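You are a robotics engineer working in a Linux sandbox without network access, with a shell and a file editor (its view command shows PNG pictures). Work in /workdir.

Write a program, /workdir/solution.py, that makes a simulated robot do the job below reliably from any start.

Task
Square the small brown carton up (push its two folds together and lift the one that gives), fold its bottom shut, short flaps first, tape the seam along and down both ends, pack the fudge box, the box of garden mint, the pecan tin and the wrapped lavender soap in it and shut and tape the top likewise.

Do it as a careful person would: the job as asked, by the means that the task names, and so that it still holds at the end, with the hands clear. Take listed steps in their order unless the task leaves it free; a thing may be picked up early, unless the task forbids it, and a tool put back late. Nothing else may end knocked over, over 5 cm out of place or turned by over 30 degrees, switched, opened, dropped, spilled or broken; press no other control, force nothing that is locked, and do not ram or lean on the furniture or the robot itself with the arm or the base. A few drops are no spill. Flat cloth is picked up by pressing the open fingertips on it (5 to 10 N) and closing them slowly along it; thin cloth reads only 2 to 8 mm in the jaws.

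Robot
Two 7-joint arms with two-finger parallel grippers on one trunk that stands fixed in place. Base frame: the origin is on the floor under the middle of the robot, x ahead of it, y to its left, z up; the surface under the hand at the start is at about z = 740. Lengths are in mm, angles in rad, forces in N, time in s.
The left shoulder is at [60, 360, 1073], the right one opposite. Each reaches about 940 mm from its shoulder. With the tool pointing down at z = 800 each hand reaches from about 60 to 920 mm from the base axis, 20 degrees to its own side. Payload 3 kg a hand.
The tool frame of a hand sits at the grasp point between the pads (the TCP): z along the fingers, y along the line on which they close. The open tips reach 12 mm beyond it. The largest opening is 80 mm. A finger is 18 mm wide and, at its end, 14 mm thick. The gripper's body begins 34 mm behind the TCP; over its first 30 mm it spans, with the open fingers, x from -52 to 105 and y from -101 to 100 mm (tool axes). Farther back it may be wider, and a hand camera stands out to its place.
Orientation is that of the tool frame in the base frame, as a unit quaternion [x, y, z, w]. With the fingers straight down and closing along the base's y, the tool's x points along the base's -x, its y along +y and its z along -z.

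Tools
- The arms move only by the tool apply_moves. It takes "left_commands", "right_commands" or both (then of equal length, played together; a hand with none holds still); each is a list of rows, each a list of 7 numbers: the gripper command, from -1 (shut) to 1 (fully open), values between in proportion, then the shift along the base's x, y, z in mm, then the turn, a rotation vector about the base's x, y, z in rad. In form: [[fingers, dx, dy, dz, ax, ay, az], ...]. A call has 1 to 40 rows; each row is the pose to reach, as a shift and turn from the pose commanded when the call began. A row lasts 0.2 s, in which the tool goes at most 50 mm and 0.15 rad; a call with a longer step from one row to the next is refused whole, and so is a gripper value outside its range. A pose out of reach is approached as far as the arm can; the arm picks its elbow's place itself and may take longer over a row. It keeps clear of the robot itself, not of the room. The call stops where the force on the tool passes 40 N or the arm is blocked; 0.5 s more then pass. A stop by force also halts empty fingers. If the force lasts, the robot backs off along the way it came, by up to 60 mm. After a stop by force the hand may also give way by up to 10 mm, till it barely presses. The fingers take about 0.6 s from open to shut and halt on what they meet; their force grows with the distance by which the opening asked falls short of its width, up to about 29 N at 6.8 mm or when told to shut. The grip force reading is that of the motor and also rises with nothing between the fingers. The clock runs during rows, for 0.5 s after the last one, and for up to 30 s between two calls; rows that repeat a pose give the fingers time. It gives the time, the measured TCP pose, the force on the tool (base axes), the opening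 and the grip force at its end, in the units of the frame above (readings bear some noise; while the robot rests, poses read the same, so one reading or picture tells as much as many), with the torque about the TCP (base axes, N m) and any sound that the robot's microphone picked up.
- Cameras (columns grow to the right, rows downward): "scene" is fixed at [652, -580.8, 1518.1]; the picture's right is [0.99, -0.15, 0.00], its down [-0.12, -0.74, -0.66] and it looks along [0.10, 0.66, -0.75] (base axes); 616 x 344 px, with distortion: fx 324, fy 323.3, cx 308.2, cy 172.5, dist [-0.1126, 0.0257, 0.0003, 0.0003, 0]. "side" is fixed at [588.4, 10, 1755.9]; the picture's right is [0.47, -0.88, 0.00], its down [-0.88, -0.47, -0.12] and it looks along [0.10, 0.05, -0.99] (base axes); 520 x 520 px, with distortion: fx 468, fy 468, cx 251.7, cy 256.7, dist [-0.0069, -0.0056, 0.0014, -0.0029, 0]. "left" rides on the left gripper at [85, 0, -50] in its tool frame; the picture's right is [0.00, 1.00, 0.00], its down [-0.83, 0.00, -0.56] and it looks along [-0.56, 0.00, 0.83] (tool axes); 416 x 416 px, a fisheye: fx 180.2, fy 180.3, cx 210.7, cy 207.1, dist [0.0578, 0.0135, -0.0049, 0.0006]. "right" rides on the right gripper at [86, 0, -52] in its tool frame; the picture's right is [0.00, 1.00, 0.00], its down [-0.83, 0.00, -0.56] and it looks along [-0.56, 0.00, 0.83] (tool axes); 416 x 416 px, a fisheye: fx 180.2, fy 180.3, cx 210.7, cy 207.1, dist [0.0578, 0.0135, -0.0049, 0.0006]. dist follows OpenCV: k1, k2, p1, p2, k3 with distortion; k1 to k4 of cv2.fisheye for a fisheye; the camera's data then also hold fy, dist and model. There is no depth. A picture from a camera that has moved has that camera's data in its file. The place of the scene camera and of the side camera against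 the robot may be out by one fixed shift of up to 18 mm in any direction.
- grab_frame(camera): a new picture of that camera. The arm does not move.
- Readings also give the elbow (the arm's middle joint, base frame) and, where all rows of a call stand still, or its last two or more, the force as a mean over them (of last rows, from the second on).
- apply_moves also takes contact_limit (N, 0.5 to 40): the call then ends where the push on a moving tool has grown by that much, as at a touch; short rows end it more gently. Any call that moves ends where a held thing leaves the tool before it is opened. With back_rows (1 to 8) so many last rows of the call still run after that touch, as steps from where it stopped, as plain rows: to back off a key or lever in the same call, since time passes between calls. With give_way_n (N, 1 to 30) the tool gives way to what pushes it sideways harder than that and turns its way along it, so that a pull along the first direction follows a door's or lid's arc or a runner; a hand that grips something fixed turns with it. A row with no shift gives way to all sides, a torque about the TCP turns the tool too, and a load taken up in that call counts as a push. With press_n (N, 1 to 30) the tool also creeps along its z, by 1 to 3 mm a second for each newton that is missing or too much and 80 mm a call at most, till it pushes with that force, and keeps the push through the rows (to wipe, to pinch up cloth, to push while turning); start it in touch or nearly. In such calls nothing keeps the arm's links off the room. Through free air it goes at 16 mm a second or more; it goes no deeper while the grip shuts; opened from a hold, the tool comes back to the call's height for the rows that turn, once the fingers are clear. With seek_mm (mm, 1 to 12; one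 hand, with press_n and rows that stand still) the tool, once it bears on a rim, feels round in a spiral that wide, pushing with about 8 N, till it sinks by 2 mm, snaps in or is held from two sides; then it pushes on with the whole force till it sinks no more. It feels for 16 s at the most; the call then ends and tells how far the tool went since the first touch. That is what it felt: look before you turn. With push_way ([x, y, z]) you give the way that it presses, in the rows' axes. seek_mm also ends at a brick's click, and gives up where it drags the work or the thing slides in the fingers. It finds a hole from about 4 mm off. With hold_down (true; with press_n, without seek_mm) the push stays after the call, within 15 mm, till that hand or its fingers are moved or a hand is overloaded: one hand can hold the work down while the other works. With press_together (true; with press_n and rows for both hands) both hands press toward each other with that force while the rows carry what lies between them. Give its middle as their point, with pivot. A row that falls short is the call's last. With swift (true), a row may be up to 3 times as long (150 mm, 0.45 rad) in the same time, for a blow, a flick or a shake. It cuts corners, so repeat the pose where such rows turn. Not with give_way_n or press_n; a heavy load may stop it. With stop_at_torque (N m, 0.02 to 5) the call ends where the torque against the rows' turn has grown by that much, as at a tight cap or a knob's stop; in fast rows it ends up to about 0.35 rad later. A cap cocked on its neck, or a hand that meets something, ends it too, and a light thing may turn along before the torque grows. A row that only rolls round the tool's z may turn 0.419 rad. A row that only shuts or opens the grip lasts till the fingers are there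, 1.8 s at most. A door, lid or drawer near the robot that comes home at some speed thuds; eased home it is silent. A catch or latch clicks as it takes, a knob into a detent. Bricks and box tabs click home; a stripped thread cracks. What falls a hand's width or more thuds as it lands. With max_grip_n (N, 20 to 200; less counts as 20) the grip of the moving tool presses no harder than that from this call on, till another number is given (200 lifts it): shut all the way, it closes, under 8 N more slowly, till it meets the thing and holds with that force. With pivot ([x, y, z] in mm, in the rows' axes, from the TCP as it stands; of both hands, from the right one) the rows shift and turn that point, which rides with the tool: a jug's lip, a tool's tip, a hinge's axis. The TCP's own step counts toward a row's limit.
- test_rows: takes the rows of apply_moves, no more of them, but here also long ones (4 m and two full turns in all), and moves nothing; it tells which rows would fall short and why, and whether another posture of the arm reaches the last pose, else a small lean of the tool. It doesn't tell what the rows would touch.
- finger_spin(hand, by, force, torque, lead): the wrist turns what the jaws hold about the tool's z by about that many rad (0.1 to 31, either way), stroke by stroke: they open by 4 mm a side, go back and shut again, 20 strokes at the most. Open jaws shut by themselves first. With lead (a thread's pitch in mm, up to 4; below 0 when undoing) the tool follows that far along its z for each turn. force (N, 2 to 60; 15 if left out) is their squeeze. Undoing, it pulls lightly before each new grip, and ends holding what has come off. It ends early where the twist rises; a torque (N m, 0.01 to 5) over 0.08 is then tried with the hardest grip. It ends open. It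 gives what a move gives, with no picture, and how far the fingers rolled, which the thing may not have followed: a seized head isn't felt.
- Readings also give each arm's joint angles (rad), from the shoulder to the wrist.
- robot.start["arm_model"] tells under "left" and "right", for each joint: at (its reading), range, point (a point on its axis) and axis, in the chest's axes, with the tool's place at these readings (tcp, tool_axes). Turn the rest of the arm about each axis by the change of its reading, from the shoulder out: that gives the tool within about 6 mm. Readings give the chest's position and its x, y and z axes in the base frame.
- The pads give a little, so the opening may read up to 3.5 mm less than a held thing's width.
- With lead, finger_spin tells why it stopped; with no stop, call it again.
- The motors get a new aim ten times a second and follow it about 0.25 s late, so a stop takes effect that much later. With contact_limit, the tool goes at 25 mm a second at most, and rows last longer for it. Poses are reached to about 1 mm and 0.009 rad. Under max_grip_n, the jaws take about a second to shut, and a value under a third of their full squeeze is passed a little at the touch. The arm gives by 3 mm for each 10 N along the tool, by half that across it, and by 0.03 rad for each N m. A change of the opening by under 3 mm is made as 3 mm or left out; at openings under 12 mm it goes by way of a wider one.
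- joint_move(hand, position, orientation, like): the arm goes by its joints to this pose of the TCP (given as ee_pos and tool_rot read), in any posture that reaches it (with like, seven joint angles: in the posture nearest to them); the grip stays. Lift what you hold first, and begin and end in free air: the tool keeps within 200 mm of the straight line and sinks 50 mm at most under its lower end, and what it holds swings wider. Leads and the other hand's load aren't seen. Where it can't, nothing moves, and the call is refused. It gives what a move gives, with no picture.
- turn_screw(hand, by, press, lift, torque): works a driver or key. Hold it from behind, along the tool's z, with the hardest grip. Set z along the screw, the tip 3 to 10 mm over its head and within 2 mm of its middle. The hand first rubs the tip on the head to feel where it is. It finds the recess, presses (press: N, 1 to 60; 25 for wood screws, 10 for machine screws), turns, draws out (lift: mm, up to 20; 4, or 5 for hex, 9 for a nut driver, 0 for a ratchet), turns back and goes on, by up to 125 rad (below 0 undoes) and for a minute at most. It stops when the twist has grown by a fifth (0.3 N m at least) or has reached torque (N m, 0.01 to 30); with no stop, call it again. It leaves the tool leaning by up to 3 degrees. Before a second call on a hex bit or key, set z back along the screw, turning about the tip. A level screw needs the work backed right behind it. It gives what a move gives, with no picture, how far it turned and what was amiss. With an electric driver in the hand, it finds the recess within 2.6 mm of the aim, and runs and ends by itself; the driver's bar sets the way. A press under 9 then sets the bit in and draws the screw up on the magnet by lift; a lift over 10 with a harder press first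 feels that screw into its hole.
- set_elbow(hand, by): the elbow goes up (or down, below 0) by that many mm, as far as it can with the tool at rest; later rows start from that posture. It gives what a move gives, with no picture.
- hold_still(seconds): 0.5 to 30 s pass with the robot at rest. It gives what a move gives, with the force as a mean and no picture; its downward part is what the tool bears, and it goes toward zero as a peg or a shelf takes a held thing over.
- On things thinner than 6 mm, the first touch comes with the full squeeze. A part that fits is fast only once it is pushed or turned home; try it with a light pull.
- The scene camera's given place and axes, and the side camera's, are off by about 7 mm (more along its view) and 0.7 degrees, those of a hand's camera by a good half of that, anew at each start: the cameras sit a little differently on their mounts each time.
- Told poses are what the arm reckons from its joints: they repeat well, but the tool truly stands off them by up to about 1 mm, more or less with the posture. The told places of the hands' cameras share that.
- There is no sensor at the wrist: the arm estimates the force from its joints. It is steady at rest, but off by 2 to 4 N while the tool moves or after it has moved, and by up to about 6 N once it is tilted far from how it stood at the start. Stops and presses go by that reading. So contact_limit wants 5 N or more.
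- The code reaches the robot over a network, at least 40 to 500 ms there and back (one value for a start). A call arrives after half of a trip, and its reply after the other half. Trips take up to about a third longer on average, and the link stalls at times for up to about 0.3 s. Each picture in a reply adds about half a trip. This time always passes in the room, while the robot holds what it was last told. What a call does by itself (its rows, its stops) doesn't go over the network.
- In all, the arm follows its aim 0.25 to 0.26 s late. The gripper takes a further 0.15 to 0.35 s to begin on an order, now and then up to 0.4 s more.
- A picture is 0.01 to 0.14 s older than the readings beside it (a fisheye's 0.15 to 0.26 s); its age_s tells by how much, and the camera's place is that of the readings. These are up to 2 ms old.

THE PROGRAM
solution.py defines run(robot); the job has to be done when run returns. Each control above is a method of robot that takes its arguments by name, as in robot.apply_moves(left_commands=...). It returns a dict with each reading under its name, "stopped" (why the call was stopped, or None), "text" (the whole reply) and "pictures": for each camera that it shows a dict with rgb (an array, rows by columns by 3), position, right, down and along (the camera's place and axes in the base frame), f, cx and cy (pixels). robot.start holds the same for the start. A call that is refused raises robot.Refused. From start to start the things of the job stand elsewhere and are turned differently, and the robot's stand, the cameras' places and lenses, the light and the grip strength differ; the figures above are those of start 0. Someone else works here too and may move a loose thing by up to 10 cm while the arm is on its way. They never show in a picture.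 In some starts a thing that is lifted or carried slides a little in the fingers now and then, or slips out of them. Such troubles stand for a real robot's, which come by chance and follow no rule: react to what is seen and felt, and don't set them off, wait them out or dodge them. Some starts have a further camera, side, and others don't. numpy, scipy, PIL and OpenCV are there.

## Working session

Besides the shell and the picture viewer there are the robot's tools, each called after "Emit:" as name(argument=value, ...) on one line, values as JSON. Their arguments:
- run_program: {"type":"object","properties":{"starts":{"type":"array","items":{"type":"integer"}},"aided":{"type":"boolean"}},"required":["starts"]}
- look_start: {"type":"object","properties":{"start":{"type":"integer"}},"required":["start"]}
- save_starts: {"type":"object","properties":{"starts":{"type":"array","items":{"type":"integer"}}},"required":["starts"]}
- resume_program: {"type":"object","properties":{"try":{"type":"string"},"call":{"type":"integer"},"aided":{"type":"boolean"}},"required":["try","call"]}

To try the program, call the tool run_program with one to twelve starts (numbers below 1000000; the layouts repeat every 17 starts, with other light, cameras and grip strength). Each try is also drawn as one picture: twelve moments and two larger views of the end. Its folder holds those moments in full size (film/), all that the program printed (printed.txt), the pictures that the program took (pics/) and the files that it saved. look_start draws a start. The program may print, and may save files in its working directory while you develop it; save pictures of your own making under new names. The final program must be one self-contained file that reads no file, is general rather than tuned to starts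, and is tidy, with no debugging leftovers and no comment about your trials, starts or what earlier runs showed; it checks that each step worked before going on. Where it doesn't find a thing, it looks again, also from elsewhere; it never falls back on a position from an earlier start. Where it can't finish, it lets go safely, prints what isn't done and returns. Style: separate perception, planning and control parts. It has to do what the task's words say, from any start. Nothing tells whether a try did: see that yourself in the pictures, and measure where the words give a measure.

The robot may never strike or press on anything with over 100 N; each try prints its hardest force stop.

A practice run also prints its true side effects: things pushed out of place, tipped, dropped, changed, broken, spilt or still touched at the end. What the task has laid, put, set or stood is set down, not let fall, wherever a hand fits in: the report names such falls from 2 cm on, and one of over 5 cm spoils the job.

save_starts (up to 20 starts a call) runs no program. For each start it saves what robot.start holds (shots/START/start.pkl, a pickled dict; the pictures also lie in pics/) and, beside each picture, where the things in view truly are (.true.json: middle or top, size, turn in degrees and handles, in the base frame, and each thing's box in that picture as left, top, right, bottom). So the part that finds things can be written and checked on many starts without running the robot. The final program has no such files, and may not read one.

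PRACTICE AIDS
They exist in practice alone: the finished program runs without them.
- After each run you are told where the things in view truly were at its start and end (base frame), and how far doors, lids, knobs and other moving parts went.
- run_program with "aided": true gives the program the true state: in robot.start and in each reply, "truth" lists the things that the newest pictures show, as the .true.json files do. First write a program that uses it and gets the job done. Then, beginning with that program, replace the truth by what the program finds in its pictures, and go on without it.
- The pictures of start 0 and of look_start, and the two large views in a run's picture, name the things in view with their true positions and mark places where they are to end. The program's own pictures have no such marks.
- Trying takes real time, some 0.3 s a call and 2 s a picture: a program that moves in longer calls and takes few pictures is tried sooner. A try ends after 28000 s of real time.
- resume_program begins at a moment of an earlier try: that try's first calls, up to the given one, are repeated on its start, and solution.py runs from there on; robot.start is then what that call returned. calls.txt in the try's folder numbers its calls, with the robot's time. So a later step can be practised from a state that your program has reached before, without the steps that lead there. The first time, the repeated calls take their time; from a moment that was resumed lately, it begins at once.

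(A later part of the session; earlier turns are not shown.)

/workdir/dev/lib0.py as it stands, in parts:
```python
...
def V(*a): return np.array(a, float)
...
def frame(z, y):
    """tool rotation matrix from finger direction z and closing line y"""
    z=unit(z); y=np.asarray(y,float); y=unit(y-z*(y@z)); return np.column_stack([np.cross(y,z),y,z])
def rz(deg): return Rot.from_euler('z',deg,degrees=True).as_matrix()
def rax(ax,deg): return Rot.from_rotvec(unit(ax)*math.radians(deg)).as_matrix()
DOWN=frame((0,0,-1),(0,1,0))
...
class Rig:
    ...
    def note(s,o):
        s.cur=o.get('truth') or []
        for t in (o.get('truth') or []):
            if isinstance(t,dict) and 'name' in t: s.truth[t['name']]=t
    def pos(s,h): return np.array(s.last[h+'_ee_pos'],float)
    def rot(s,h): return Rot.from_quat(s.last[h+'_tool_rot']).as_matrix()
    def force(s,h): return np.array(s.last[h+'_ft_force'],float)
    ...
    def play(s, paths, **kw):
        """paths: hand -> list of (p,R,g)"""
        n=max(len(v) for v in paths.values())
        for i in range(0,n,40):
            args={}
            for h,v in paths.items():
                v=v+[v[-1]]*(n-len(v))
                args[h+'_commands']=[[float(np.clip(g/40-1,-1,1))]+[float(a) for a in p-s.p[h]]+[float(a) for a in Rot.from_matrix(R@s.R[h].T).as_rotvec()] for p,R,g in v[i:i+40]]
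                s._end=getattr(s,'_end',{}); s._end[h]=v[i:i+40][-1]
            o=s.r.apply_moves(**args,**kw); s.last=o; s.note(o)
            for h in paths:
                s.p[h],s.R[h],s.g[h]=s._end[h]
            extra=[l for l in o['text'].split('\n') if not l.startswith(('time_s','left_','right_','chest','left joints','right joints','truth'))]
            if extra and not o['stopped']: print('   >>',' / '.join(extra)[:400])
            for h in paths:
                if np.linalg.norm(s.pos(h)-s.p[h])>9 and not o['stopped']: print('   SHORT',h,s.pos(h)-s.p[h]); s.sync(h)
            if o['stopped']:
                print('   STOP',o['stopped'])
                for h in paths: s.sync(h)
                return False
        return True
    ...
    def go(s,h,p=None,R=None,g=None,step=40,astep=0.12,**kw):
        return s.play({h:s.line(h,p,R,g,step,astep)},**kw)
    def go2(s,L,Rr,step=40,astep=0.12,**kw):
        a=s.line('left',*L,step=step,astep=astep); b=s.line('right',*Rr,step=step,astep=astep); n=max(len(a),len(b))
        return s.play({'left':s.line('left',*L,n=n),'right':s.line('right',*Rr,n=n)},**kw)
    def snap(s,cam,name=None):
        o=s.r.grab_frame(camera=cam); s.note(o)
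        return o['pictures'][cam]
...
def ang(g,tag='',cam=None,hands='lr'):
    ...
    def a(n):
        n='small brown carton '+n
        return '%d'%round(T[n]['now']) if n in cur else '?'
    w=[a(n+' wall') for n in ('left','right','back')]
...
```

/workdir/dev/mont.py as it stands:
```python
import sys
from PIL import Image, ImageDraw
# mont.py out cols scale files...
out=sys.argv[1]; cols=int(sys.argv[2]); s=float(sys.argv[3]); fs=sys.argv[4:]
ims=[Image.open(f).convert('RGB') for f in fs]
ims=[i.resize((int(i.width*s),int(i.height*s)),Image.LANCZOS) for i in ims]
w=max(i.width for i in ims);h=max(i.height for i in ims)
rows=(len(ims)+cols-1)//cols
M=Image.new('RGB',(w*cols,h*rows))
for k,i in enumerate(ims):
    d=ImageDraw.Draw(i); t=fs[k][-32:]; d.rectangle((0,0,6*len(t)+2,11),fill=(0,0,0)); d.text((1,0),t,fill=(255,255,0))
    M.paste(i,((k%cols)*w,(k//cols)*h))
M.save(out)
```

Emit:
run_program(starts=[8], aided=true)

```text
start 8: the program ran to its end; ended at 23 s after 19 calls; force stops 1, the hardest at 41 N; side effects: none; picture: runs/005_start8/film.png
truly, at the start (base frame, mm): small brown carton middle [624.0, -102.0, 742.0], turned -88.0 degrees; fudge box middle [643.0, 136.0, 760.0], turned 53.0 degrees; small brown carton inside top [579.0, -103.0, 818.0], turned -88.0 degrees; box of garden mint middle [564.0, 197.0, 764.0], turned 53.0 degrees; pecan tin middle [702.0, 213.0, 763.0], turned 53.0 degrees; wrapped lavender soap middle [626.0, 271.0, 757.0], turned 53.0 degrees; small brown carton front bottom flap middle [535.0, -104.0, 742.0], turned to 0.0 degrees (shut 90.0, open 0.0); small brown carton left bottom flap middle [538.0, -74.0, 748.0], turned to 0.0 degrees (shut 90.0, open 0.0); small brown carton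 back bottom flap middle [539.0, -254.0, 751.0], turned to 0.0 degrees (shut 90.0, open 0.0); wooden gift tray middle [631.0, 202.0, 745.0], turned 53.0 degrees; small brown carton left wall middle [623.0, -71.0, 748.0], turned to 2.0 degrees (shut 90.0, open 0.0); small brown carton back wall middle [628.0, -251.0, 751.0], turned to 178.0 degrees (shut 90.0, open 0.0); small brown carton right bottom flap middle [543.0, -284.0, 744.0], turned to -0.0 degrees (shut 90.0, open 0.0); small brown carton right wall middle [628.0, -282.0, 744.0], turned to 2.0 degrees (shut 90.0, open 0.0); small brown carton left top flap middle [708.0, -69.0, 748.0], turned to 0.0 degrees (shut 90.0, open 0.0); small brown carton front top flap middle [712.0, -99.0, 742.0], turned to 0.0 degrees (shut 90.0, open 0.0)
truly, at the end (base frame, mm): small brown carton middle [627.0, -87.0, 742.0], turned -89.0 degrees; fudge box middle [643.0, 136.0, 760.0], turned 53.0 degrees; small brown carton inside top [582.0, -88.0, 819.0], turned -89.0 degrees; box of garden mint middle [564.0, 197.0, 764.0], turned 53.0 degrees; pecan tin middle [702.0, 213.0, 763.0], turned 53.0 degrees; wrapped lavender soap middle [626.0, 271.0, 757.0], turned 53.0 degrees; small brown carton left wall middle [626.0, -57.0, 748.0], turned to 2.0 degrees (shut 90.0, open 0.0); small brown carton left bottom flap middle [541.0, -59.0, 748.0], turned to 0.2 degrees (shut 90.0, open 0.0); small brown carton left top flap middle [711.0, -55.0, 748.0], turned to 0.2 degrees (shut 90.0, open 0.0); small brown carton right wall middle [631.0, -267.0, 744.0], turned to 2.0 degrees (shut 90.0, open 0.0); small brown carton back wall middle [630.0, -237.0, 751.0], turned to 178.0 degrees (shut 90.0, open 0.0); small brown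 carton front bottom flap middle [538.0, -89.0, 742.0], turned to -0.0 degrees (shut 90.0, open 0.0); small brown carton front top flap middle [716.0, -85.0, 742.0], turned to -0.0 degrees (shut 90.0, open 0.0); small brown carton right top flap middle [716.0, -265.0, 744.0], turned to 0.0 degrees (shut 90.0, open 0.0); small brown carton right bottom flap middle [546.0, -269.0, 744.0], turned to 0.1 degrees (shut 90.0, open 0.0); small brown carton back top flap middle [719.0, -235.0, 751.0], turned to 0.4 degrees (shut 90.0, open 0.0)
truly, parts that move: small brown carton front bottom flap turns from 90 (shut) to 0 (open) degrees: 0 at the start, 0 to 0 on the way, -0 at the end; small brown carton left bottom flap turns from 90 (shut) to 0 (open) degrees: 0 at the start, 0 to 0.2 on the way, 0.2 at the end; small brown carton back bottom flap turns from 90 (shut) to 0 (open) degrees: 0 at the start, 0 to 0 on the way, 0 at the end; small brown carton left wall turns from 90 (shut) to 0 (open) degrees: 2 at the start, 2 to 2 on the way, 2 at the end; small brown carton back wall turns from 90 (shut) to 0 (open) degrees: 178 at the start, 178 to 178 on the way, 178 at the end; small brown carton right bottom flap turns from 90 (shut) to 0 (open) degrees: -0 at the start, -0 to 0.1 on the way, 0.1 at the end; small brown carton right wall turns from 90 (shut) to 0 (open) degrees: 2 at the start, 2 to 2 on the way, 2 at the end; small brown carton left top flap turns from 90 (shut) to 0 (open) degrees: 0 at the start, 0 to 0.2 on the way, 0.2 at the end
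[touch] W 2,2,178 B 0,0,0,? T 0,0,?,0 in [579, -102, 819] -89 t0  |l [620,13,754] F[0,2,0] w0 |r [633,-364,753] F[0,-2,-2] w0
[0] W 2,2,178 B 0,0,0,? T 0,0,?,0 in [579, -101, 818] -89 t0  |l [620,14,754] F[-1,4,1] w0 |r [633,-364,754] F[0,-4,-1] w0
[1] W 2,2,178 B 0,0,0,? T 0,0,?,0 in [579, -100, 818] -89 t0  |l [621,14,754] F[-1,6,1] w0 |r [634,-363,754] F[0,-6,-2] w0
[2] W 2,2,178 B 0,0,0,? T 0,0,?,0 in [579, -100, 818] -89 t0  |l [621,15,754] F[-2,8,2] w0 |r [633,-362,754] F[0,-9,-1] w0
[3] W 2,2,178 B 0,0,0,? T 0,0,?,0 in [580, -98, 818] -89 t0  |l [621,16,754] F[-2,10,3] w0 |r [633,-361,754] F[0,-11,-1] w0
[3] W 2,2,178 B 0,0,0,? T 0,0,?,0 in [580, -98, 820] -89 t1  |l [621,16,754] F[-1,10,3] w0 |r [632,-361,760] F[2,-8,-2] w0
[6] W 2,2,178 B 0,0,0,? T 0,0,?,0 in [580, -96, 822] -89 t2  |l [621,16,754] F[-1,9,2] w0 |r [633,-361,767] F[0,-7,-2] w0
[10] W 2,2,178 B 0,0,0,? T 0,0,?,0 in [580, -93, 825] -89 t4  |l [621,16,754] F[-2,10,2] w0 |r [633,-360,778] F[0,-9,0] w0
[15] W 2,2,178 B 0,0,0,? T 0,0,?,0 in [579, -90, 829] -89 t6  |l [621,17,754] F[-2,11,3] w0 |r [633,-358,791] F[1,-12,0] w0
[20] W 2,2,178 B 0,0,0,? T 0,0,?,0 in [580, -86, 832] -89 t8  |l [621,18,754] F[-2,13,2] w0 |r [633,-356,805] F[0,-14,0] w0
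   SHORT right [  0.8 -10.3   2.4]
[30] W 2,2,178 B 0,0,0,? T 0,0,0,0 in [580, -77, 838] -89 t12  |l [622,21,754] F[-2,18,4] w0 |r [633,-348,829] F[1,-19,2] w0
   STOP stopped in row 11 (right hand): the force on the tool passed its limit at 41 N (the readings are from after the stop); the commanded pose is now the measured one
[40] W 2,2,178 B 0,0,0,? T 0,0,0,0 in [582, -88, 819] -89 t0  |l [623,28,754] F[-1,2,0] w0 |r [634,-335,848] F[0,-1,-1] w10
[end] W 2,2,178 B 0,0,0,? T 0,0,0,0 in [582, -88, 819] -89 t0  |l [623,28,754] F[-1,2,0] w0 |r [634,-335,848] F[0,-1,-1] w10
```

```bash
cd /workdir; sed -i "s/return '%d'%round(T\[n\]\['now'\]) if n in cur else '?'/return ('%.1f' if 'left wall' in n else '%.0f')%(T[n]['now']+0.001) if n in cur else '?'/" dev/lib0.py
cat > dev/e2.py <<'E'
def run(robot):
    g=Rig(robot)
    def setup():
        c=g.truth['small brown carton inside']; yaw=c['yaw']
        u=rz(yaw)@V(1,0,0); v=rz(yaw)@V(0,1,0)
        O=V(c['top'][0],c['top'][1],740)+45*v
        return O,u,v
    O,u,v=setup()
    def P(a,b,z): return O+a*u+b*v+z*Z
    def pose(side,a,h,tilt):
        out=u*side; t=math.radians(tilt)
        z=-Z*math.cos(t)-out*math.sin(t); x=out*math.cos(t)-Z*math.sin(t)
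        R=frame(z,np.cross(z,x))
        return P(a,0,h)+9*x-12*z,R,0
    g.go2(pose(-1,-125,120,0),pose(1,275,120,0)); g.snap('side')
    for tl,hl,tr,hr in [(0,1.5,0,1.5),(10,4,10,8.7),(10,4,25,9)]:
        O,u,v=setup(); print('---',tl,hl,tr,hr)
        g.go2(pose(-1,-120,30,tl),pose(1,270,30,tr),step=20)
        g.go2(pose(-1,-110,hl,tl),pose(1,260,hr,tr),step=10)
        for k in (2,5,8,10,12):
            ok=g.go2(pose(-1,-105+k,hl,tl),pose(1,255-k,hr,tr),step=2); 
            ang(g,k)
            if not ok or g.truth['small brown carton left wall']['now']>3: break
        g.go2(pose(-1,-110,hl,tl),pose(1,260,hr,tr),step=4); ang(g,'rel')
    ang(g,'end','side'); g.snap('scene')
E
cat dev/lib0.py dev/e2.py > solution.py
```

```text
(no output)
```

Emit:
run_program(starts=[8], aided=true)

```text
start 8: the program ran to its end; ended at 35 s after 28 calls; force stops 3, the hardest at 42 N; side effects: cp carton back is still touched; cp gun is still touched; picture: runs/006_start8/film.png
truly, at the start (base frame, mm): small brown carton middle [624.0, -102.0, 742.0], turned -88.0 degrees; fudge box middle [643.0, 136.0, 760.0], turned 53.0 degrees; small brown carton inside top [579.0, -103.0, 818.0], turned -88.0 degrees; box of garden mint middle [564.0, 197.0, 764.0], turned 53.0 degrees; pecan tin middle [702.0, 213.0, 763.0], turned 53.0 degrees; wrapped lavender soap middle [626.0, 271.0, 757.0], turned 53.0 degrees; small brown carton front bottom flap middle [535.0, -104.0, 742.0], turned to 0.0 degrees (shut 90.0, open 0.0); small brown carton left bottom flap middle [538.0, -74.0, 748.0], turned to 0.0 degrees (shut 90.0, open 0.0); small brown carton back bottom flap middle [539.0, -254.0, 751.0], turned to 0.0 degrees (shut 90.0,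 open 0.0); wooden gift tray middle [631.0, 202.0, 745.0], turned 53.0 degrees; small brown carton left wall middle [623.0, -71.0, 748.0], turned to 2.0 degrees (shut 90.0, open 0.0); small brown carton back wall middle [628.0, -251.0, 751.0], turned to 178.0 degrees (shut 90.0, open 0.0); small brown carton right bottom flap middle [543.0, -284.0, 744.0], turned to -0.0 degrees (shut 90.0, open 0.0); small brown carton right wall middle [628.0, -282.0, 744.0], turned to 2.0 degrees (shut 90.0, open 0.0); small brown carton left top flap middle [708.0, -69.0, 748.0], turned to 0.0 degrees (shut 90.0, open 0.0); small brown carton front top flap middle [712.0, -99.0, 742.0], turned to 0.0 degrees (shut 90.0, open 0.0)
truly, at the end (base frame, mm): small brown carton middle [625.0, -107.0, 744.0], turned -89.0 degrees; fudge box middle [643.0, 136.0, 760.0], turned 53.0 degrees; small brown carton inside top [580.0, -110.0, 821.0], turned -89.0 degrees; box of garden mint middle [564.0, 197.0, 764.0], turned 53.0 degrees; pecan tin middle [702.0, 213.0, 763.0], turned 53.0 degrees; wrapped lavender soap middle [626.0, 271.0, 757.0], turned 53.0 degrees; small brown carton right wall middle [628.0, -288.0, 742.0], turned to 2.0 degrees (shut 90.0, open 0.0); small brown carton left wall middle [624.0, -77.0, 752.0], turned to 2.0 degrees (shut 90.0, open 0.0); small brown carton back wall middle [628.0, -257.0, 750.0], turned to 178.0 degrees (shut 90.0, open 0.0); small brown carton right bottom flap middle [544.0, -289.0, 742.0], turned to 0.0 degrees (shut 90.0, open 0.0); small brown carton right top flap middle [713.0, -286.0, 743.0], turned to 0.0 degrees (shut 90.0, open 0.0); small brown carton left top flap middle [709.0, -76.0, 752.0], turned to 0.0 degrees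 (shut 90.0, open 0.0); small brown carton left bottom flap middle [540.0, -79.0, 752.0], turned to 0.0 degrees (shut 90.0, open 0.0); blue tape gun middle [665.0, -494.0, 769.0], turned 3.0 degrees; small brown carton back bottom flap middle [539.0, -259.0, 750.0], turned to 0.0 degrees (shut 90.0, open 0.0); small brown carton back top flap middle [717.0, -256.0, 750.0], turned to 0.0 degrees (shut 90.0, open 0.0)
truly, parts that move: small brown carton front bottom flap turns from 90 (shut) to 0 (open) degrees: 0 at the start, 0 to 0 on the way, 0 at the end; small brown carton left bottom flap turns from 90 (shut) to 0 (open) degrees: 0 at the start, 0 to 0 on the way, 0 at the end; small brown carton back bottom flap turns from 90 (shut) to 0 (open) degrees: 0 at the start, 0 to 0 on the way, 0 at the end; small brown carton left wall turns from 90 (shut) to 0 (open) degrees: 2 at the start, 2 to 2.4 on the way, 2 at the end; small brown carton back wall turns from 90 (shut) to 0 (open) degrees: 178 at the start, 177.6 to 178 on the way, 178 at the end; small brown carton right bottom flap turns from 90 (shut) to 0 (open) degrees: -0 at the start, -0 to -0 on the way, 0 at the end; small brown carton right wall turns from 90 (shut) to 0 (open) degrees: 2 at the start, 2 to 2.4 on the way, 2 at the end; small brown carton left top flap turns from 90 (shut) to 0 (open) degrees: 0 at the start, 0 to 0 on the way, 0 at the end
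2,178 B 0,0,?,? T 0,0,0,0 in [581, -103, 819] -89 t0  |l [625,14,754] F[0,5,2] w0 |r [631,-368,759] F[0,-5,0] w0
   >> stops so far: 1, the hardest at 42 N
[5] W 2.2,2,178 B 0,0,?,? T 0,0,0,0 in [580, -103, 818] -89 t0  |l [625,13,754] F[0,11,4] w0 |r [631,-368,759] F[1,-11,0] w0
   >> stops so far: 1, the hardest at 42 N
[8] W 2.2,2,178 B 0,0,?,? T 0,0,0,0 in [580, -103, 818] -89 t0  |l [625,13,753] F[0,15,4] w0 |r [631,-368,759] F[1,-16,0] w0
   >> stops so far: 1, the hardest at 42 N
   SHORT left [ 2.5  8.8 -0.7]
   SHORT right [ 1.  -9.4  0.7]
[10] W 2.4,2,178 B 0,0,?,? T 0,0,0,0 in [581, -103, 818] -89 t0  |l [627,12,754] F[-1,20,5] w0 |r [632,-368,760] F[1,-19,0] w0
   STOP stopped in row 6 (left hand): the force on the tool passed its limit at 41 N (the readings are from after the stop); the commanded pose is now the measured one
[12] W 2.0,2,178 B 0,0,?,? T 0,0,0,0 in [580, -103, 818] -89 t0  |l [627,13,754] F[0,3,2] w0 |r [631,-368,760] F[1,-4,-1] w0
   >> stops so far: 2, the hardest at 42 N
[rel] W 2.0,2,178 B 0,0,?,? T 0,0,0,0 in [580, -103, 818] -89 t0  |l [624,18,754] F[1,1,1] w0 |r [630,-372,759] F[1,-1,-1] w0
--- 10 4 25 9
   >> stops so far: 2, the hardest at 42 N
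   STOP stopped in row 3 (right hand): the force on the tool passed its limit at 40 N (the readings are from after the stop); the commanded pose is now the measured one
   >> stops so far: 3, the hardest at 42 N
[2] W 2.0,2,178 B 0,0,?,? T 0,0,0,0 in [580, -106, 822] -89 t2  |l [624,12,754] F[0,2,1] w0 |r [630,-368,756] F[0,-2,2] w0
   >> stops so far: 3, the hardest at 42 N
[5] W 2.0,2,178 B 0,0,?,0 T 0,0,?,0 in [581, -108, 822] -89 t2  |l [624,11,754] F[1,4,1] w0 |r [630,-366,758] F[1,-5,3] w0
   >> stops so far: 3, the hardest at 42 N
[8] W 2.0,2,178 B 0,0,?,0 T 0,0,?,0 in [582, -109, 822] -89 t2  |l [625,10,754] F[0,8,1] w0 |r [630,-365,758] F[-1,-8,4] w0
   >> stops so far: 3, the hardest at 42 N
[10] W 2.0,2,178 B 0,0,?,0 T 0,0,?,0 in [582, -109, 822] -89 t2  |l [625,9,754] F[0,12,2] w0 |r [631,-365,759] F[0,-10,5] w0
   >> stops so far: 3, the hardest at 42 N
[12] W 2.0,2,178 B 0,0,?,0 T 0,0,?,0 in [582, -110, 822] -89 t2  |l [626,8,754] F[0,14,2] w0 |r [631,-363,760] F[1,-12,6] w0
   >> stops so far: 3, the hardest at 42 N
[rel] W 2.0,2,178 B 0,0,?,0 T 0,0,?,0 in [580, -110, 821] -89 t2  |l [624,19,755] F[1,0,-1] w0 |r [629,-374,756] F[1,-1,1] w0
[end] W 2.0,2,178 B 0,0,?,0 T 0,0,?,0 in [580, -110, 821] -89 t1  |l [624,19,755] F[1,0,-1] w0 |r [629,-374,756] F[1,-1,1] w0
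```

```bash
cd /workdir; python3 - <<'E'
s=open('dev/lib0.py').read()
s=s.replace("'right joints','truth'))]","'right joints','truth','stops so far'))]")
s=s.replace("if np.linalg.norm(s.pos(h)-s.p[h])>9 and not o['stopped']:","if np.linalg.norm(s.pos(h)-s.p[h])>5+0.7*np.linalg.norm(s.force(h)) and not o['stopped']:")
s=s.replace("print('   STOP',o['stopped'])","print('   STOP',o['stopped'][:100])")
open('dev/lib0.py','w').write(s)
E
cat > dev/e2.py <<'E'
def run(robot):
    g=Rig(robot)
    def setup():
        c=g.truth['small brown carton inside']; yaw=c['yaw']
        u=rz(yaw)@V(1,0,0); v=rz(yaw)@V(0,1,0)
        O=V(c['top'][0],c['top'][1],740)+45*v
        return O,u,v
    O,u,v=setup()
    def P(a,b,z): return O+a*u+b*v+z*Z
    def pose(side,a,h,tilt):
        out=u*side; t=math.radians(tilt)
        z=-Z*math.cos(t)-out*math.sin(t); x=out*math.cos(t)-Z*math.sin(t)
        R=frame(z,np.cross(z,-x))
        return P(a,0,h)+9*x-12*z,R,0
    g.go2(pose(-1,-125,120,0),pose(1,275,120,0)); g.snap('side')
    g.go2(pose(-1,-120,30,8),pose(1,270,30,15),step=20)
    A=lambda: g.truth['small brown carton left wall']['now']
    for tl,hl,tr,hr in [(8,3,15,5.5),(8,3,15,7),(8,3,15,8.5),(8,3,15,10),(8,4.5,15,7),(8,4.5,15,10),(5,2,15,7),(0,1,15,7),(0,1,0,1),(0,1,0,7)]:
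        O,u,v=setup()
        g.go2(pose(-1,-110,hl,tl),pose(1,260,hr,tr),step=6)
        out=[]
        for k in (5,10,14):
            ok=g.go2(pose(-1,-105+k,hl,tl),pose(1,255-k,hr,tr),step=3); 
            out.append((A(),g.truth['small brown carton right wall']['centre'][2],round(g.force('left')[1]),round(g.force('left')[2]),round(g.force('right')[2])))
            if not ok or A()>4: break
        print(tl,hl,tr,hr,out)
        if A()>4: ang(g); break
        g.go2(pose(-1,-110,hl,tl),pose(1,260,hr,tr),step=6)
    ang(g,'end','side'); g.snap('scene'); g.snap('left'); g.snap('right')
E
cat dev/lib0.py dev/e2.py > solution.py
```

```text
(no output)
```

Emit:
run_program(starts=[8], aided=true)

```text
start 8: the program ran to its end; ended at 68 s after 57 calls; force stops 0; side effects: none; picture: runs/007_start8/film.png
truly, at the start (base frame, mm): small brown carton middle [624.0, -102.0, 742.0], turned -88.0 degrees; fudge box middle [643.0, 136.0, 760.0], turned 53.0 degrees; small brown carton inside top [579.0, -103.0, 818.0], turned -88.0 degrees; box of garden mint middle [564.0, 197.0, 764.0], turned 53.0 degrees; pecan tin middle [702.0, 213.0, 763.0], turned 53.0 degrees; wrapped lavender soap middle [626.0, 271.0, 757.0], turned 53.0 degrees; small brown carton front bottom flap middle [535.0, -104.0, 742.0], turned to 0.0 degrees (shut 90.0, open 0.0); small brown carton left bottom flap middle [538.0, -74.0, 748.0], turned to 0.0 degrees (shut 90.0, open 0.0); small brown carton back bottom flap middle [539.0, -254.0, 751.0], turned to 0.0 degrees (shut 90.0, open 0.0); wooden gift tray middle [631.0, 202.0, 745.0], turned 53.0 degrees; small brown carton left wall middle [623.0, -71.0, 748.0], turned to 2.0 degrees (shut 90.0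, open 0.0); small brown carton back wall middle [628.0, -251.0, 751.0], turned to 178.0 degrees (shut 90.0, open 0.0); small brown carton right bottom flap middle [543.0, -284.0, 744.0], turned to -0.0 degrees (shut 90.0, open 0.0); small brown carton right wall middle [628.0, -282.0, 744.0], turned to 2.0 degrees (shut 90.0, open 0.0); small brown carton left top flap middle [708.0, -69.0, 748.0], turned to 0.0 degrees (shut 90.0, open 0.0); small brown carton front top flap middle [712.0, -99.0, 742.0], turned to 0.0 degrees (shut 90.0, open 0.0)
truly, at the end (base frame, mm): fudge box middle [643.0, 136.0, 760.0], turned 53.0 degrees; small brown carton inside top [579.0, -101.0, 818.0], turned -87.0 degrees; box of garden mint middle [564.0, 197.0, 764.0], turned 53.0 degrees; pecan tin middle [702.0, 213.0, 763.0], turned 53.0 degrees; wrapped lavender soap middle [626.0, 271.0, 757.0], turned 53.0 degrees; small brown carton left wall middle [622.0, -68.0, 748.0], turned to 2.0 degrees (shut 90.0, open 0.0); small brown carton back wall middle [632.0, -248.0, 751.0], turned to 178.0 degrees (shut 90.0, open 0.0); small brown carton left top flap middle [707.0, -64.0, 748.0], turned to 0.0 degrees (shut 90.0, open 0.0); small brown carton left bottom flap middle [537.0, -73.0, 748.0], turned to 0.0 degrees (shut 90.0, open 0.0); blue tape gun middle [665.0, -482.0, 769.0], turned -3.0 degrees; small brown carton back top flap middle [720.0, -243.0, 751.0], turned to 0.0 degrees (shut 90.0, open 0.0); small brown carton front top flap middle [713.0, -94.0, 742.0], turned to 0.0 degrees (shut 90.0, open 0.0); small brown carton front bottom flap middle [535.0, -103.0, 742.0], turned to 0.0 degrees (shut 90.0, open 0.0); small brown carton back bottom flap middle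 [543.0, -253.0, 751.0], turned to 0.0 degrees (shut 90.0, open 0.0); wooden gift tray middle [631.0, 202.0, 745.0], turned 53.0 degrees; carton leaflet middle [985.0, -99.0, 873.0], turned -76.0 degrees
truly, parts that move: small brown carton front bottom flap turns from 90 (shut) to 0 (open) degrees: 0 at the start, 0 to 0 on the way, 0 at the end; small brown carton left bottom flap turns from 90 (shut) to 0 (open) degrees: 0 at the start, 0 to 0 on the way, 0 at the end; small brown carton back bottom flap turns from 90 (shut) to 0 (open) degrees: 0 at the start, 0 to 0 on the way, 0 at the end; small brown carton left wall turns from 90 (shut) to 0 (open) degrees: 2 at the start, 2 to 3.2 on the way, 2 at the end; small brown carton back wall turns from 90 (shut) to 0 (open) degrees: 178 at the start, 176.8 to 178 on the way, 178 at the end; small brown carton right bottom flap turns from 90 (shut) to 0 (open) degrees: -0 at the start, -0 to -0 on the way, -0 at the end; small brown carton right wall turns from 90 (shut) to 0 (open) degrees: 2 at the start, 2 to 3.2 on the way, 2 at the end; small brown carton left top flap turns from 90 (shut) to 0 (open) degrees: 0 at the start, 0 to 0 on the way, 0 at the end
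8 3 15 5.5 [(2.0, 744.0, 10, 4, 0), (2.0, 744.0, 19, 3, 0), (2.0, 744.0, 26, 4, 0)]
8 3 15 7 [(2.0, 744.0, 10, 1, 0), (2.0, 744.0, 19, 3, 1), (2.2, 745.0, 26, 5, 0)]
8 3 15 8.5 [(2.1, 744.0, 10, 2, 0), (2.2, 745.0, 20, 2, 0), (2.5, 745.0, 28, 4, 0)]
8 3 15 10 [(2.0, 744.0, 10, 2, -1), (2.7, 745.0, 20, 4, 0), (3.2, 746.0, 25, 4, 0)]
8 4.5 15 7 [(2.0, 744.0, 9, 3, -1), (2.0, 744.0, 20, 3, 0), (2.0, 744.0, 26, 4, 0)]
8 4.5 15 10 [(2.0, 744.0, 12, 2, -1), (2.0, 744.0, 20, 2, 0), (2.0, 744.0, 26, 5, 0)]
5 2 15 7 [(2.0, 744.0, 10, 4, 0), (2.0, 744.0, 19, 6, 0), (2.3, 745.0, 26, 8, 0)]
0 1 15 7 [(2.0, 744.0, 10, 3, 0), (2.0, 744.0, 18, 2, 0), (2.3, 745.0, 26, 3, -1)]
0 1 0 1 [(2.0, 744.0, 13, 4, -1), (2.0, 744.0, 21, 5, -1), (2.3, 745.0, 30, 5, -1)]
0 1 0 7 [(2.0, 744.0, 11, 4, 2), (2.0, 744.0, 21, 3, 1), (2.0, 744.0, 29, 5, 1)]
[end] W 2.0,2,178 B 0,0,?,? T 0,0,0,0 in [579, -101, 818] -87 t0  |l [618,20,754] F[0,3,0] w0 |r [640,-367,759] F[-1,0,0] w0
```

```bash
cd /workdir; cat > dev/e2.py <<'E'
def run(robot):
    g=Rig(robot)
    def setup():
        c=g.truth['small brown carton inside']; yaw=c['yaw']
        u=rz(yaw)@V(1,0,0); v=rz(yaw)@V(0,1,0)
        O=V(c['top'][0],c['top'][1],740)+45*v
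        return O,u,v
    O,u,v=setup()
    def P(a,b,z): return O+a*u+b*v+z*Z
    def pose(side,a,h,tilt):
        out=u*side; t=math.radians(tilt)
        z=-Z*math.cos(t)-out*math.sin(t); x=out*math.cos(t)-Z*math.sin(t)
        R=frame(z,np.cross(z,-x))
        return P(a,0,h)+9*x-12*z,R,0
    g.go2(pose(-1,-125,120,0),pose(1,275,120,0)); g.snap('side'); g.snap('scene')
    g.go2(pose(-1,-120,30,8),pose(1,270,30,15),step=20)
    A=lambda: g.truth['small brown carton left wall']['now']
    for tl,hl,tr,hr,k in [(8,3,15,10,8),(0,1.5,0,1.5,14),(0,1.5,15,9,12),(8,3,15,10,13)]:
        O,u,v=setup()
        g.go2(pose(-1,-110,hl,tl),pose(1,260,hr,tr),step=6)
        g.go2(pose(-1,-105+k,hl,tl),pose(1,255-k,hr,tr),step=3)
        out=[]
        for dz in (4,10,20):
            ok=g.go('right',*pose(1,255-k-dz*dz/300,hr+dz,tr),step=2); 
            out.append((A(),g.truth['small brown carton left wall']['centre'][2],round(g.force('left')[1]),round(g.force('left')[2]),round(g.force('right')[2])))
            if not ok: break
        print(tl,hl,tr,hr,k,out)
        g.go('right',*pose(1,255-k,hr,tr),step=4)
        g.go2(pose(-1,-110,hl,tl),pose(1,260,hr,tr),step=6); ang(g)
    ang(g,'end','side')
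E
cat dev/lib0.py dev/e2.py > solution.py
```

```text
(no output)
```

Emit:
run_program(starts=[8], aided=true)

```text
start 8: the program ran to its end; ended at 51 s after 33 calls; force stops 0; side effects: none; picture: runs/008_start8/film.png
truly, at the start (base frame, mm): small brown carton middle [624.0, -102.0, 742.0], turned -88.0 degrees; fudge box middle [643.0, 136.0, 760.0], turned 53.0 degrees; small brown carton inside top [579.0, -103.0, 818.0], turned -88.0 degrees; box of garden mint middle [564.0, 197.0, 764.0], turned 53.0 degrees; pecan tin middle [702.0, 213.0, 763.0], turned 53.0 degrees; wrapped lavender soap middle [626.0, 271.0, 757.0], turned 53.0 degrees; small brown carton front bottom flap middle [535.0, -104.0, 742.0], turned to 0.0 degrees (shut 90.0, open 0.0); small brown carton left bottom flap middle [538.0, -74.0, 748.0], turned to 0.0 degrees (shut 90.0, open 0.0); small brown carton back bottom flap middle [539.0, -254.0, 751.0], turned to 0.0 degrees (shut 90.0, open 0.0); wooden gift tray middle [631.0, 202.0, 745.0], turned 53.0 degrees; small brown carton left wall middle [623.0, -71.0, 748.0], turned to 2.0 degrees (shut 90.0, open 0.0); small brown carton back wall middle [628.0, -251.0, 751.0], turned to 178.0 degrees (shut 90.0, open 0.0); small brown carton right bottom flap middle [543.0, -284.0, 744.0], turned to -0.0 degrees (shut 90.0, open 0.0); small brown carton right wall middle [628.0, -282.0, 744.0], turned to 2.0 degrees (shut 90.0, open 0.0); small brown carton left top flap middle [708.0, -69.0, 748.0], turned to 0.0 degrees (shut 90.0, open 0.0); small brown carton front top flap middle [712.0, -99.0, 742.0], turned to 0.0 degrees (shut 90.0, open 0.0)
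truly, at the end (base frame, mm): small brown carton middle [625.0, -111.0, 742.0], turned -88.0 degrees; fudge box middle [643.0, 136.0, 760.0], turned 53.0 degrees; small brown carton inside top [580.0, -113.0, 818.0], turned -88.0 degrees; box of garden mint middle [564.0, 197.0, 764.0], turned 53.0 degrees; pecan tin middle [702.0, 213.0, 763.0], turned 53.0 degrees; wrapped lavender soap middle [626.0, 271.0, 757.0], turned 53.0 degrees; small brown carton left wall middle [624.0, -81.0, 748.0], turned to 2.0 degrees (shut 90.0, open 0.0); blue tape gun middle [665.0, -482.0, 769.0], turned -3.0 degrees; small brown carton back wall middle [630.0, -261.0, 751.0], turned to 178.0 degrees (shut 90.0, open 0.0); small brown carton left top flap middle [709.0, -78.0, 748.0], turned to 0.0 degrees (shut 90.0, open 0.0); small brown carton left bottom flap middle [539.0, -84.0, 748.0], turned to 0.0 degrees (shut 90.0, open 0.0); small brown carton front top flap middle [714.0, -108.0, 742.0], turned to 0.0 degrees (shut 90.0, open 0.0); small brown carton back top flap middle [719.0, -258.0, 751.0], turned to 0.0 degrees (shut 90.0, open 0.0); small brown carton front bottom flap middle [536.0, -114.0, 742.0], turned to 0.0 degrees (shut 90.0, open 0.0); small brown carton back bottom flap middle [541.0, -264.0, 751.0], turned to 0.0 degrees (shut 90.0, open 0.0); wooden gift tray middle [631.0, 202.0, 745.0], turned 53.0 degrees
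truly, parts that move: small brown carton front bottom flap turns from 90 (shut) to 0 (open) degrees: 0 at the start, 0 to 0 on the way, 0 at the end; small brown carton left bottom flap turns from 90 (shut) to 0 (open) degrees: 0 at the start, 0 to 0 on the way, 0 at the end; small brown carton back bottom flap turns from 90 (shut) to 0 (open) degrees: 0 at the start, 0 to 0 on the way, 0 at the end; small brown carton left wall turns from 90 (shut) to 0 (open) degrees: 2 at the start, 2 to 11.2 on the way, 2 at the end; small brown carton back wall turns from 90 (shut) to 0 (open) degrees: 178 at the start, 168.8 to 178 on the way, 178 at the end; small brown carton right bottom flap turns from 90 (shut) to 0 (open) degrees: -0 at the start, -0 to -0 on the way, 0 at the end; small brown carton right wall turns from 90 (shut) to 0 (open) degrees: 2 at the start, 2 to 11.2 on the way, 2 at the end; small brown carton left top flap turns from 90 (shut) to 0 (open) degrees: 0 at the start, 0 to 0 on the way, 0 at the end
8 3 15 10 8 [(2.0, 751.0, 2, 1, -1), (2.0, 748.0, 2, 0, -1), (2.0, 748.0, 2, 0, 0)]
[] W 2.0,2,178 B 0,0,?,0 T 0,0,?,0 in [579, -113, 821] -88 t1  |l [620,19,754] F[0,1,1] w0 |r [633,-373,759] F[1,0,0] w0
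0 1.5 0 1.5 14 [(3.7, 750.0, 29, 8, -1), (5.9, 753.0, 29, 8, 0), (11.1, 760.0, 29, 8, 2)]
[] W 2.0,2,178 B 0,0,0,0 T 0,0,?,? in [580, -113, 818] -88 t0  |l [620,7,754] F[1,2,2] w0 |r [633,-380,754] F[1,0,-1] w0
0 1.5 15 9 12 [(4.2, 751.0, 23, 6, 0), (6.7, 754.0, 23, 7, 1), (10.7, 760.0, 23, 6, 2)]
[] W 2.0,2,178 B 0,0,0,? T 0,0,0,? in [581, -113, 818] -88 t0  |l [621,7,754] F[-1,2,1] w0 |r [635,-383,758] F[2,0,0] w0
8 3 15 10 13 [(4.8, 752.0, 23, 5, 0), (7.2, 755.0, 23, 6, 1), (11.2, 760.0, 23, 6, 3)]
[] W 2.0,2,178 B 0,0,?,? T 0,0,0,0 in [580, -113, 818] -88 t0  |l [622,9,753] F[0,1,0] w0 |r [635,-383,759] F[1,0,0] w0
[end] W 2.0,2,178 B 0,0,?,? T 0,0,0,0 in [580, -113, 818] -88 t0  |l [622,9,753] F[0,1,0] w0 |r [635,-383,759] F[1,0,0] w0
```

```bash
cd /workdir; cat > dev/e2.py <<'E'
def run(robot):
    g=Rig(robot)
    c=g.truth['small brown carton inside']; yaw=c['yaw']
    u=rz(yaw)@V(1,0,0); v=rz(yaw)@V(0,1,0)
    O=V(c['top'][0],c['top'][1],740)+45*v
    def P(a,b,z): return O+a*u+b*v+z*Z
    def pose(side,a,h,tilt):
        out=u*side; t=math.radians(tilt)
        z=-Z*math.cos(t)-out*math.sin(t); x=out*math.cos(t)-Z*math.sin(t)
        R=frame(z,np.cross(z,-x))
        return P(a,0,h)+9*x-12*z,R,0
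    g.go2(pose(-1,-125,120,0),pose(1,275,120,0)); g.snap('side'); g.snap('scene')
    g.go2(pose(-1,-115,1.5,0),pose(1,265,1.5,0),step=20)
    def st(th,k,al=0,h=1.5):
        t=math.radians(th); s=120*(1-math.cos(t))
        ul=-105+s; hh=h if al>0 else 0
        return pose(-1,ul+k-3.5*math.sin(t)+hh/math.tan(t),h,al),pose(1,ul+210+150*math.cos(t)+3.5*math.sin(t)-k,max(1.5,150*math.sin(t)-4),0)
    g.go2(*st(2,14),step=3); ang(g,2)
    for th,k,al,h in [(6,14,0,1.5),(12,12,0,1.5),(20,8,0,1.5),(30,5,0,1.5),(40,4,30,8),(55,3,50,22),(70,3,70,42),(80,3,70,42),(90,3,70,42)]:
        g.go2(*st(th,k,al,h),step=6); ang(g,th)
    ang(g,'sq','side'); g.snap('scene')
    for th in (90,110,125):
        g.go2(*st(th,2,70,42),step=6); ang(g,th)
        L,R=st(th,2,70,42)
        for back in (10,25,45):
            p,Rm,_=st(th-back,-3,70,42)[1]; p=p+u*120*(math.cos(math.radians(th-back))-math.cos(math.radians(th)))
            g.go('right',p,step=8); ang(g,'back %d'%back,hands='r')
        break
    ang(g,'end','side')
E
cat dev/lib0.py dev/e2.py > solution.py
```

```text
(no output)
```

Emit:
run_program(starts=[8], aided=true)

```text
start 8: the program ran to its end; ended at 28 s after 21 calls; force stops 0; side effects: cp carton left is still touched; picture: runs/009_start8/film.png
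truly, at the start (base frame, mm): small brown carton middle [624.0, -102.0, 742.0], turned -88.0 degrees; fudge box middle [643.0, 136.0, 760.0], turned 53.0 degrees; small brown carton inside top [579.0, -103.0, 818.0], turned -88.0 degrees; box of garden mint middle [564.0, 197.0, 764.0], turned 53.0 degrees; pecan tin middle [702.0, 213.0, 763.0], turned 53.0 degrees; wrapped lavender soap middle [626.0, 271.0, 757.0], turned 53.0 degrees; small brown carton front bottom flap middle [535.0, -104.0, 742.0], turned to 0.0 degrees (shut 90.0, open 0.0); small brown carton left bottom flap middle [538.0, -74.0, 748.0], turned to 0.0 degrees (shut 90.0, open 0.0); small brown carton back bottom flap middle [539.0, -254.0, 751.0], turned to 0.0 degrees (shut 90.0, open 0.0); wooden gift tray middle [631.0, 202.0, 745.0], turned 53.0 degrees; small brown carton left wall middle [623.0, -71.0, 748.0], turned to 2.0 degrees (shut 90.0, open 0.0); small brown carton back wall middle [628.0, -251.0, 751.0], turned to 178.0 degrees (shut 90.0, open 0.0); small brown carton right bottom flap middle [543.0, -284.0, 744.0], turned to -0.0 degrees (shut 90.0, open 0.0); small brown carton right wall middle [628.0, -282.0, 744.0], turned to 2.0 degrees (shut 90.0, open 0.0); small brown carton left top flap middle [708.0, -69.0, 748.0], turned to 0.0 degrees (shut 90.0, open 0.0); small brown carton front top flap middle [712.0, -99.0, 742.0], turned to 0.0 degrees (shut 90.0, open 0.0)
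truly, at the end (base frame, mm): small brown carton middle [629.0, -218.0, 760.0], turned -88.0 degrees; fudge box middle [643.0, 136.0, 760.0], turned 53.0 degrees; small brown carton inside top [585.0, -233.0, 836.0], turned -88.0 degrees; box of garden mint middle [564.0, 197.0, 764.0], turned 53.0 degrees; pecan tin middle [702.0, 213.0, 763.0], turned 53.0 degrees; wrapped lavender soap middle [626.0, 271.0, 757.0], turned 53.0 degrees; small brown carton left wall middle [627.0, -180.0, 819.0], turned to 38.9 degrees (shut 90.0, open 0.0); small brown carton right wall middle [635.0, -388.0, 778.0], turned to 38.9 degrees (shut 90.0, open 0.0); small brown carton back wall middle [634.0, -350.0, 836.0], turned to 141.1 degrees (shut 90.0, open 0.0); blue tape gun middle [665.0, -482.0, 769.0], turned -3.0 degrees; small brown carton left bottom flap middle [542.0, -183.0, 819.0], turned to 0.0 degrees (shut 90.0, open 0.0); small brown carton left top flap middle [712.0, -177.0, 818.0], turned to 0.0 degrees (shut 90.0, open 0.0); small brown carton right bottom flap middle [550.0, -391.0, 778.0], turned to -0.0 degrees (shut 90.0, open 0.0); small brown carton right top flap middle [720.0, -385.0, 778.0], turned to -0.0 degrees (shut 90.0, open 0.0); small brown carton back bottom flap middle [545.0, -353.0, 836.0], turned to 0.0 degrees (shut 90.0, open 0.0); small brown carton back top flap middle [722.0, -347.0, 836.0], turned to 0.0 degrees (shut 90.0, open 0.0)
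truly, parts that move: small brown carton front bottom flap turns from 90 (shut) to 0 (open) degrees: 0 at the start, 0 to 0 on the way, 0 at the end; small brown carton left bottom flap turns from 90 (shut) to 0 (open) degrees: 0 at the start, 0 to 0 on the way, 0 at the end; small brown carton back bottom flap turns from 90 (shut) to 0 (open) degrees: 0 at the start, 0 to 0 on the way, 0 at the end; small brown carton left wall turns from 90 (shut) to 0 (open) degrees: 2 at the start, 2 to 97.6 on the way, 38.9 at the end; small brown carton back wall turns from 90 (shut) to 0 (open) degrees: 178 at the start, 82.4 to 178 on the way, 141.1 at the end; small brown carton right bottom flap turns from 90 (shut) to 0 (open) degrees: -0 at the start, -0 to -0 on the way, -0 at the end; small brown carton right wall turns from 90 (shut) to 0 (open) degrees: 2 at the start, 2 to 97.6 on the way, 38.9 at the end; small brown carton left top flap turns from 90 (shut) to 0 (open) degrees: 0 at the start, 0 to 0 on the way, 0 at the end
[2] W 2.1,2,178 B 0,0,0,? T 0,0,?,0 in [580, -103, 818] -89 t0  |l [622,12,754] F[-3,28,7] w0 |r [632,-365,754] F[1,-30,0] w0
[6] W 6.2,6,174 B 0,0,0,? T 0,0,?,0 in [580, -103, 818] -89 t0  |l [622,12,754] F[-3,29,8] w0 |r [632,-365,765] F[1,-27,0] w0
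[12] W 13.1,13,167 B 0,0,0,? T 0,0,?,0 in [582, -105, 819] -88 t0  |l [623,10,754] F[-2,25,6] w0 |r [633,-364,780] F[1,-21,1] w0
[20] W 21.3,21,159 B 0,0,0,0 T 0,0,?,? in [582, -110, 818] -88 t0  |l [622,6,753] F[0,16,4] w0 |r [633,-363,800] F[0,-13,0] w0
[30] W 32.0,32,148 B 0,0,0,0 T 0,0,?,? in [581, -120, 819] -88 t0  |l [622,-4,753] F[1,8,3] w0 |r [633,-361,823] F[1,-6,1] w0
[40] W 45.6,46,134 B 0,0,0,0 T 0,0,?,0 in [583, -139, 822] -88 t2  |l [623,-17,755] F[-1,9,3] w0 |r [633,-360,846] F[0,-8,2] w0
[55] W 66.9,67,113 B 0,0,0,0 T 0,0,?,0 in [583, -175, 828] -88 t5  |l [622,-48,763] F[-1,1,-1] w0 |r [633,-353,871] F[1,-3,-1] w0
[70] W 84.5,85,96 B 0,0,0,0 T 0,0,0,? in [584, -206, 840] -88 t9  |l [623,-76,778] F[-1,-2,-2] w0 |r [633,-346,890] F[0,-2,0] w0
[80] W 90.4,90,90 B 0,0,0,0 T 0,0,0,? in [584, -218, 842] -88 t8  |l [623,-88,778] F[1,-1,-1] w0 |r [632,-342,896] F[0,-2,-1] w0
[90] W 97.6,98,82 B 0,0,0,0 T 0,0,0,? in [585, -231, 843] -88 t8  |l [624,-101,777] F[-2,-1,-2] w0 |r [632,-336,899] F[0,-2,-1] w0
[sq] W 97.6,98,82 B 0,0,0,0 T 0,0,0,? in [585, -231, 843] -88 t8  |l [624,-101,777] F[-2,-1,-2] w0 |r [632,-336,899] F[0,-2,-1] w0
[90] W 97.0,97,83 B 0,0,0,0 T 0,0,0,? in [585, -231, 843] -88 t8  |l [624,-101,777] F[-2,-1,-2] w0 |r [632,-337,899] F[0,-2,-1] w0
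[back 10] W 84.6,85,95 B 0,0,0,0 T 0,0,?,0 in [585, -230, 843] -88 t7  |r [633,-368,896] F[-1,-1,-1] w0
[back 25] W 68.9,69,111 B 0,0,0,0 T 0,0,?,0 in [585, -230, 843] -88 t7  |r [634,-405,884] F[-1,-1,0] w0
[back 45] W 39.5,40,141 B 0,0,?,0 T 0,0,?,0 in [585, -233, 836] -88 t10  |r [636,-447,854] F[0,0,-1] w0
[end] W 38.9,39,141 B 0,0,?,0 T 0,0,?,0 in [585, -233, 836] -88 t10  |l [624,-101,777] F[-2,-2,-1] w0 |r [636,-447,854] F[0,0,-1] w0
```

```bash
cd /workdir; python3 dev/mont.py v/a.png 3 1 $(ls runs/009_start8/pics/*.png | grep -v 000_ | tail -3)
```

```text
(no output)
```

View /workdir/v/a.png

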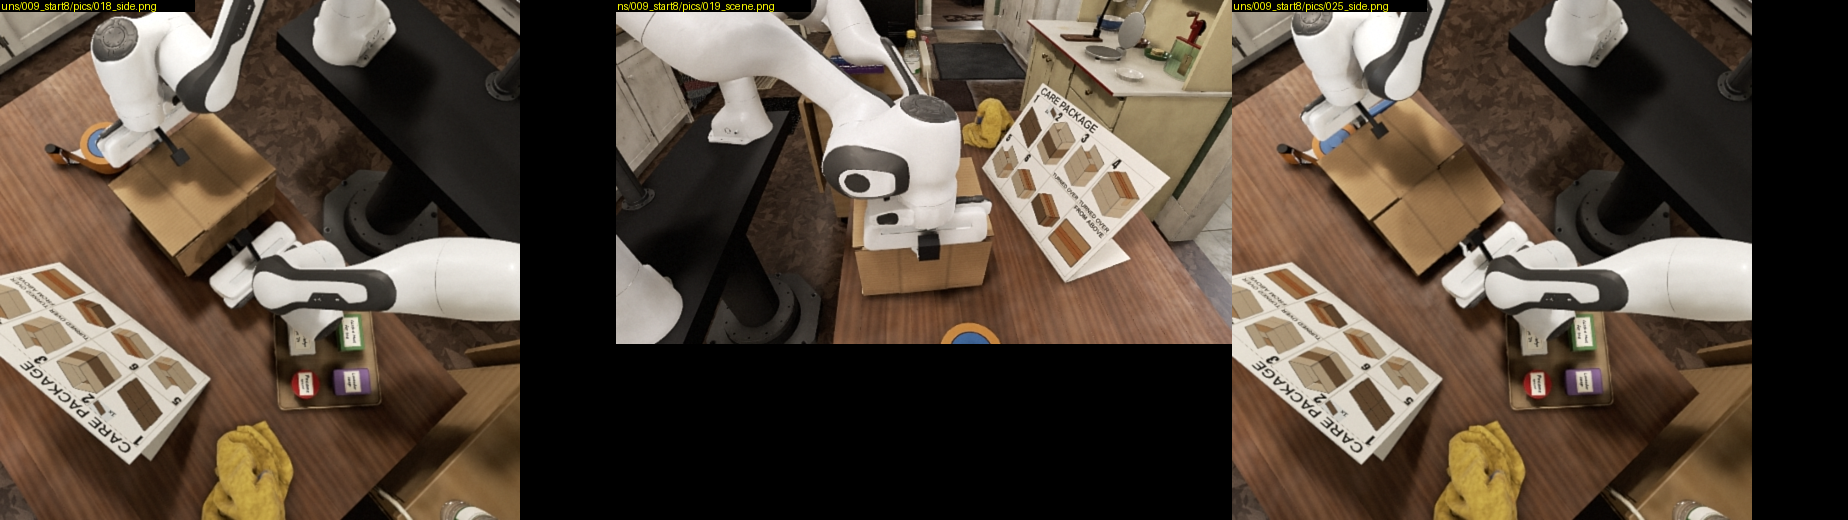

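```bash
cd /workdir; cat >> dev/lib0.py <<'E'
def gun(g,tag='',cam=None):
    if cam: g.snap(cam)
    t=[t for t in g.cur if t['name']=='blue tape gun']
    R=g.rot('right'); p=g.pos('right')
    if not t: print(tag,'gun unseen F',g.force('right')); return
    t=t[0]
    print(tag,'gun c',R.T@(V(*t['centre'])-p),'h',R.T@(V(*t['handles'][0])-p),'yaw',t['yaw'],'tilt',t['tilt'],t['foot_top_z'],'F',g.force('right'),'T',g.last['right_torque'],'w',g.last['right_gripper_width'])
E
cat > dev/e3.py <<'E'
def run(robot):
    g=Rig(robot)
    g.go('right',V(600,-450,950)); g.snap('right'); g.snap('side')
    t=g.truth['blue tape gun']; G=rz(t['yaw']); C=V(*t['centre'])
    R=G@DOWN; p=C+G@V(-34,-17,-2)
    g.go('right',p+V(0,0,70),R,44); g.go('right',p,step=20); gun(g,'open')
    g.go('right',g=0); gun(g,'shut')
    g.go('right',p+V(0,0,15),step=4); gun(g,'up15')
    g.go('right',p+V(0,0,60),step=8); gun(g,'up60')
    g.last=robot.hold_still(seconds=3); g.note(g.last); gun(g,'3s')
    g.go('right',p+V(0,0,200),rax(G[:,0],90)@R,step=15); gun(g,'rolled','side')
    g.last=robot.hold_still(seconds=3); g.note(g.last); gun(g,'3s')
    g.go('right',p+V(0,0,250),rax(G[:,1],45)@rax(G[:,0],90)@R,step=15); gun(g,'pitched','side'); g.snap('right'); g.snap('scene')
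    print(g.last['text'])
E
cat dev/lib0.py dev/e3.py > solution.py
```

```text
(no output)
```

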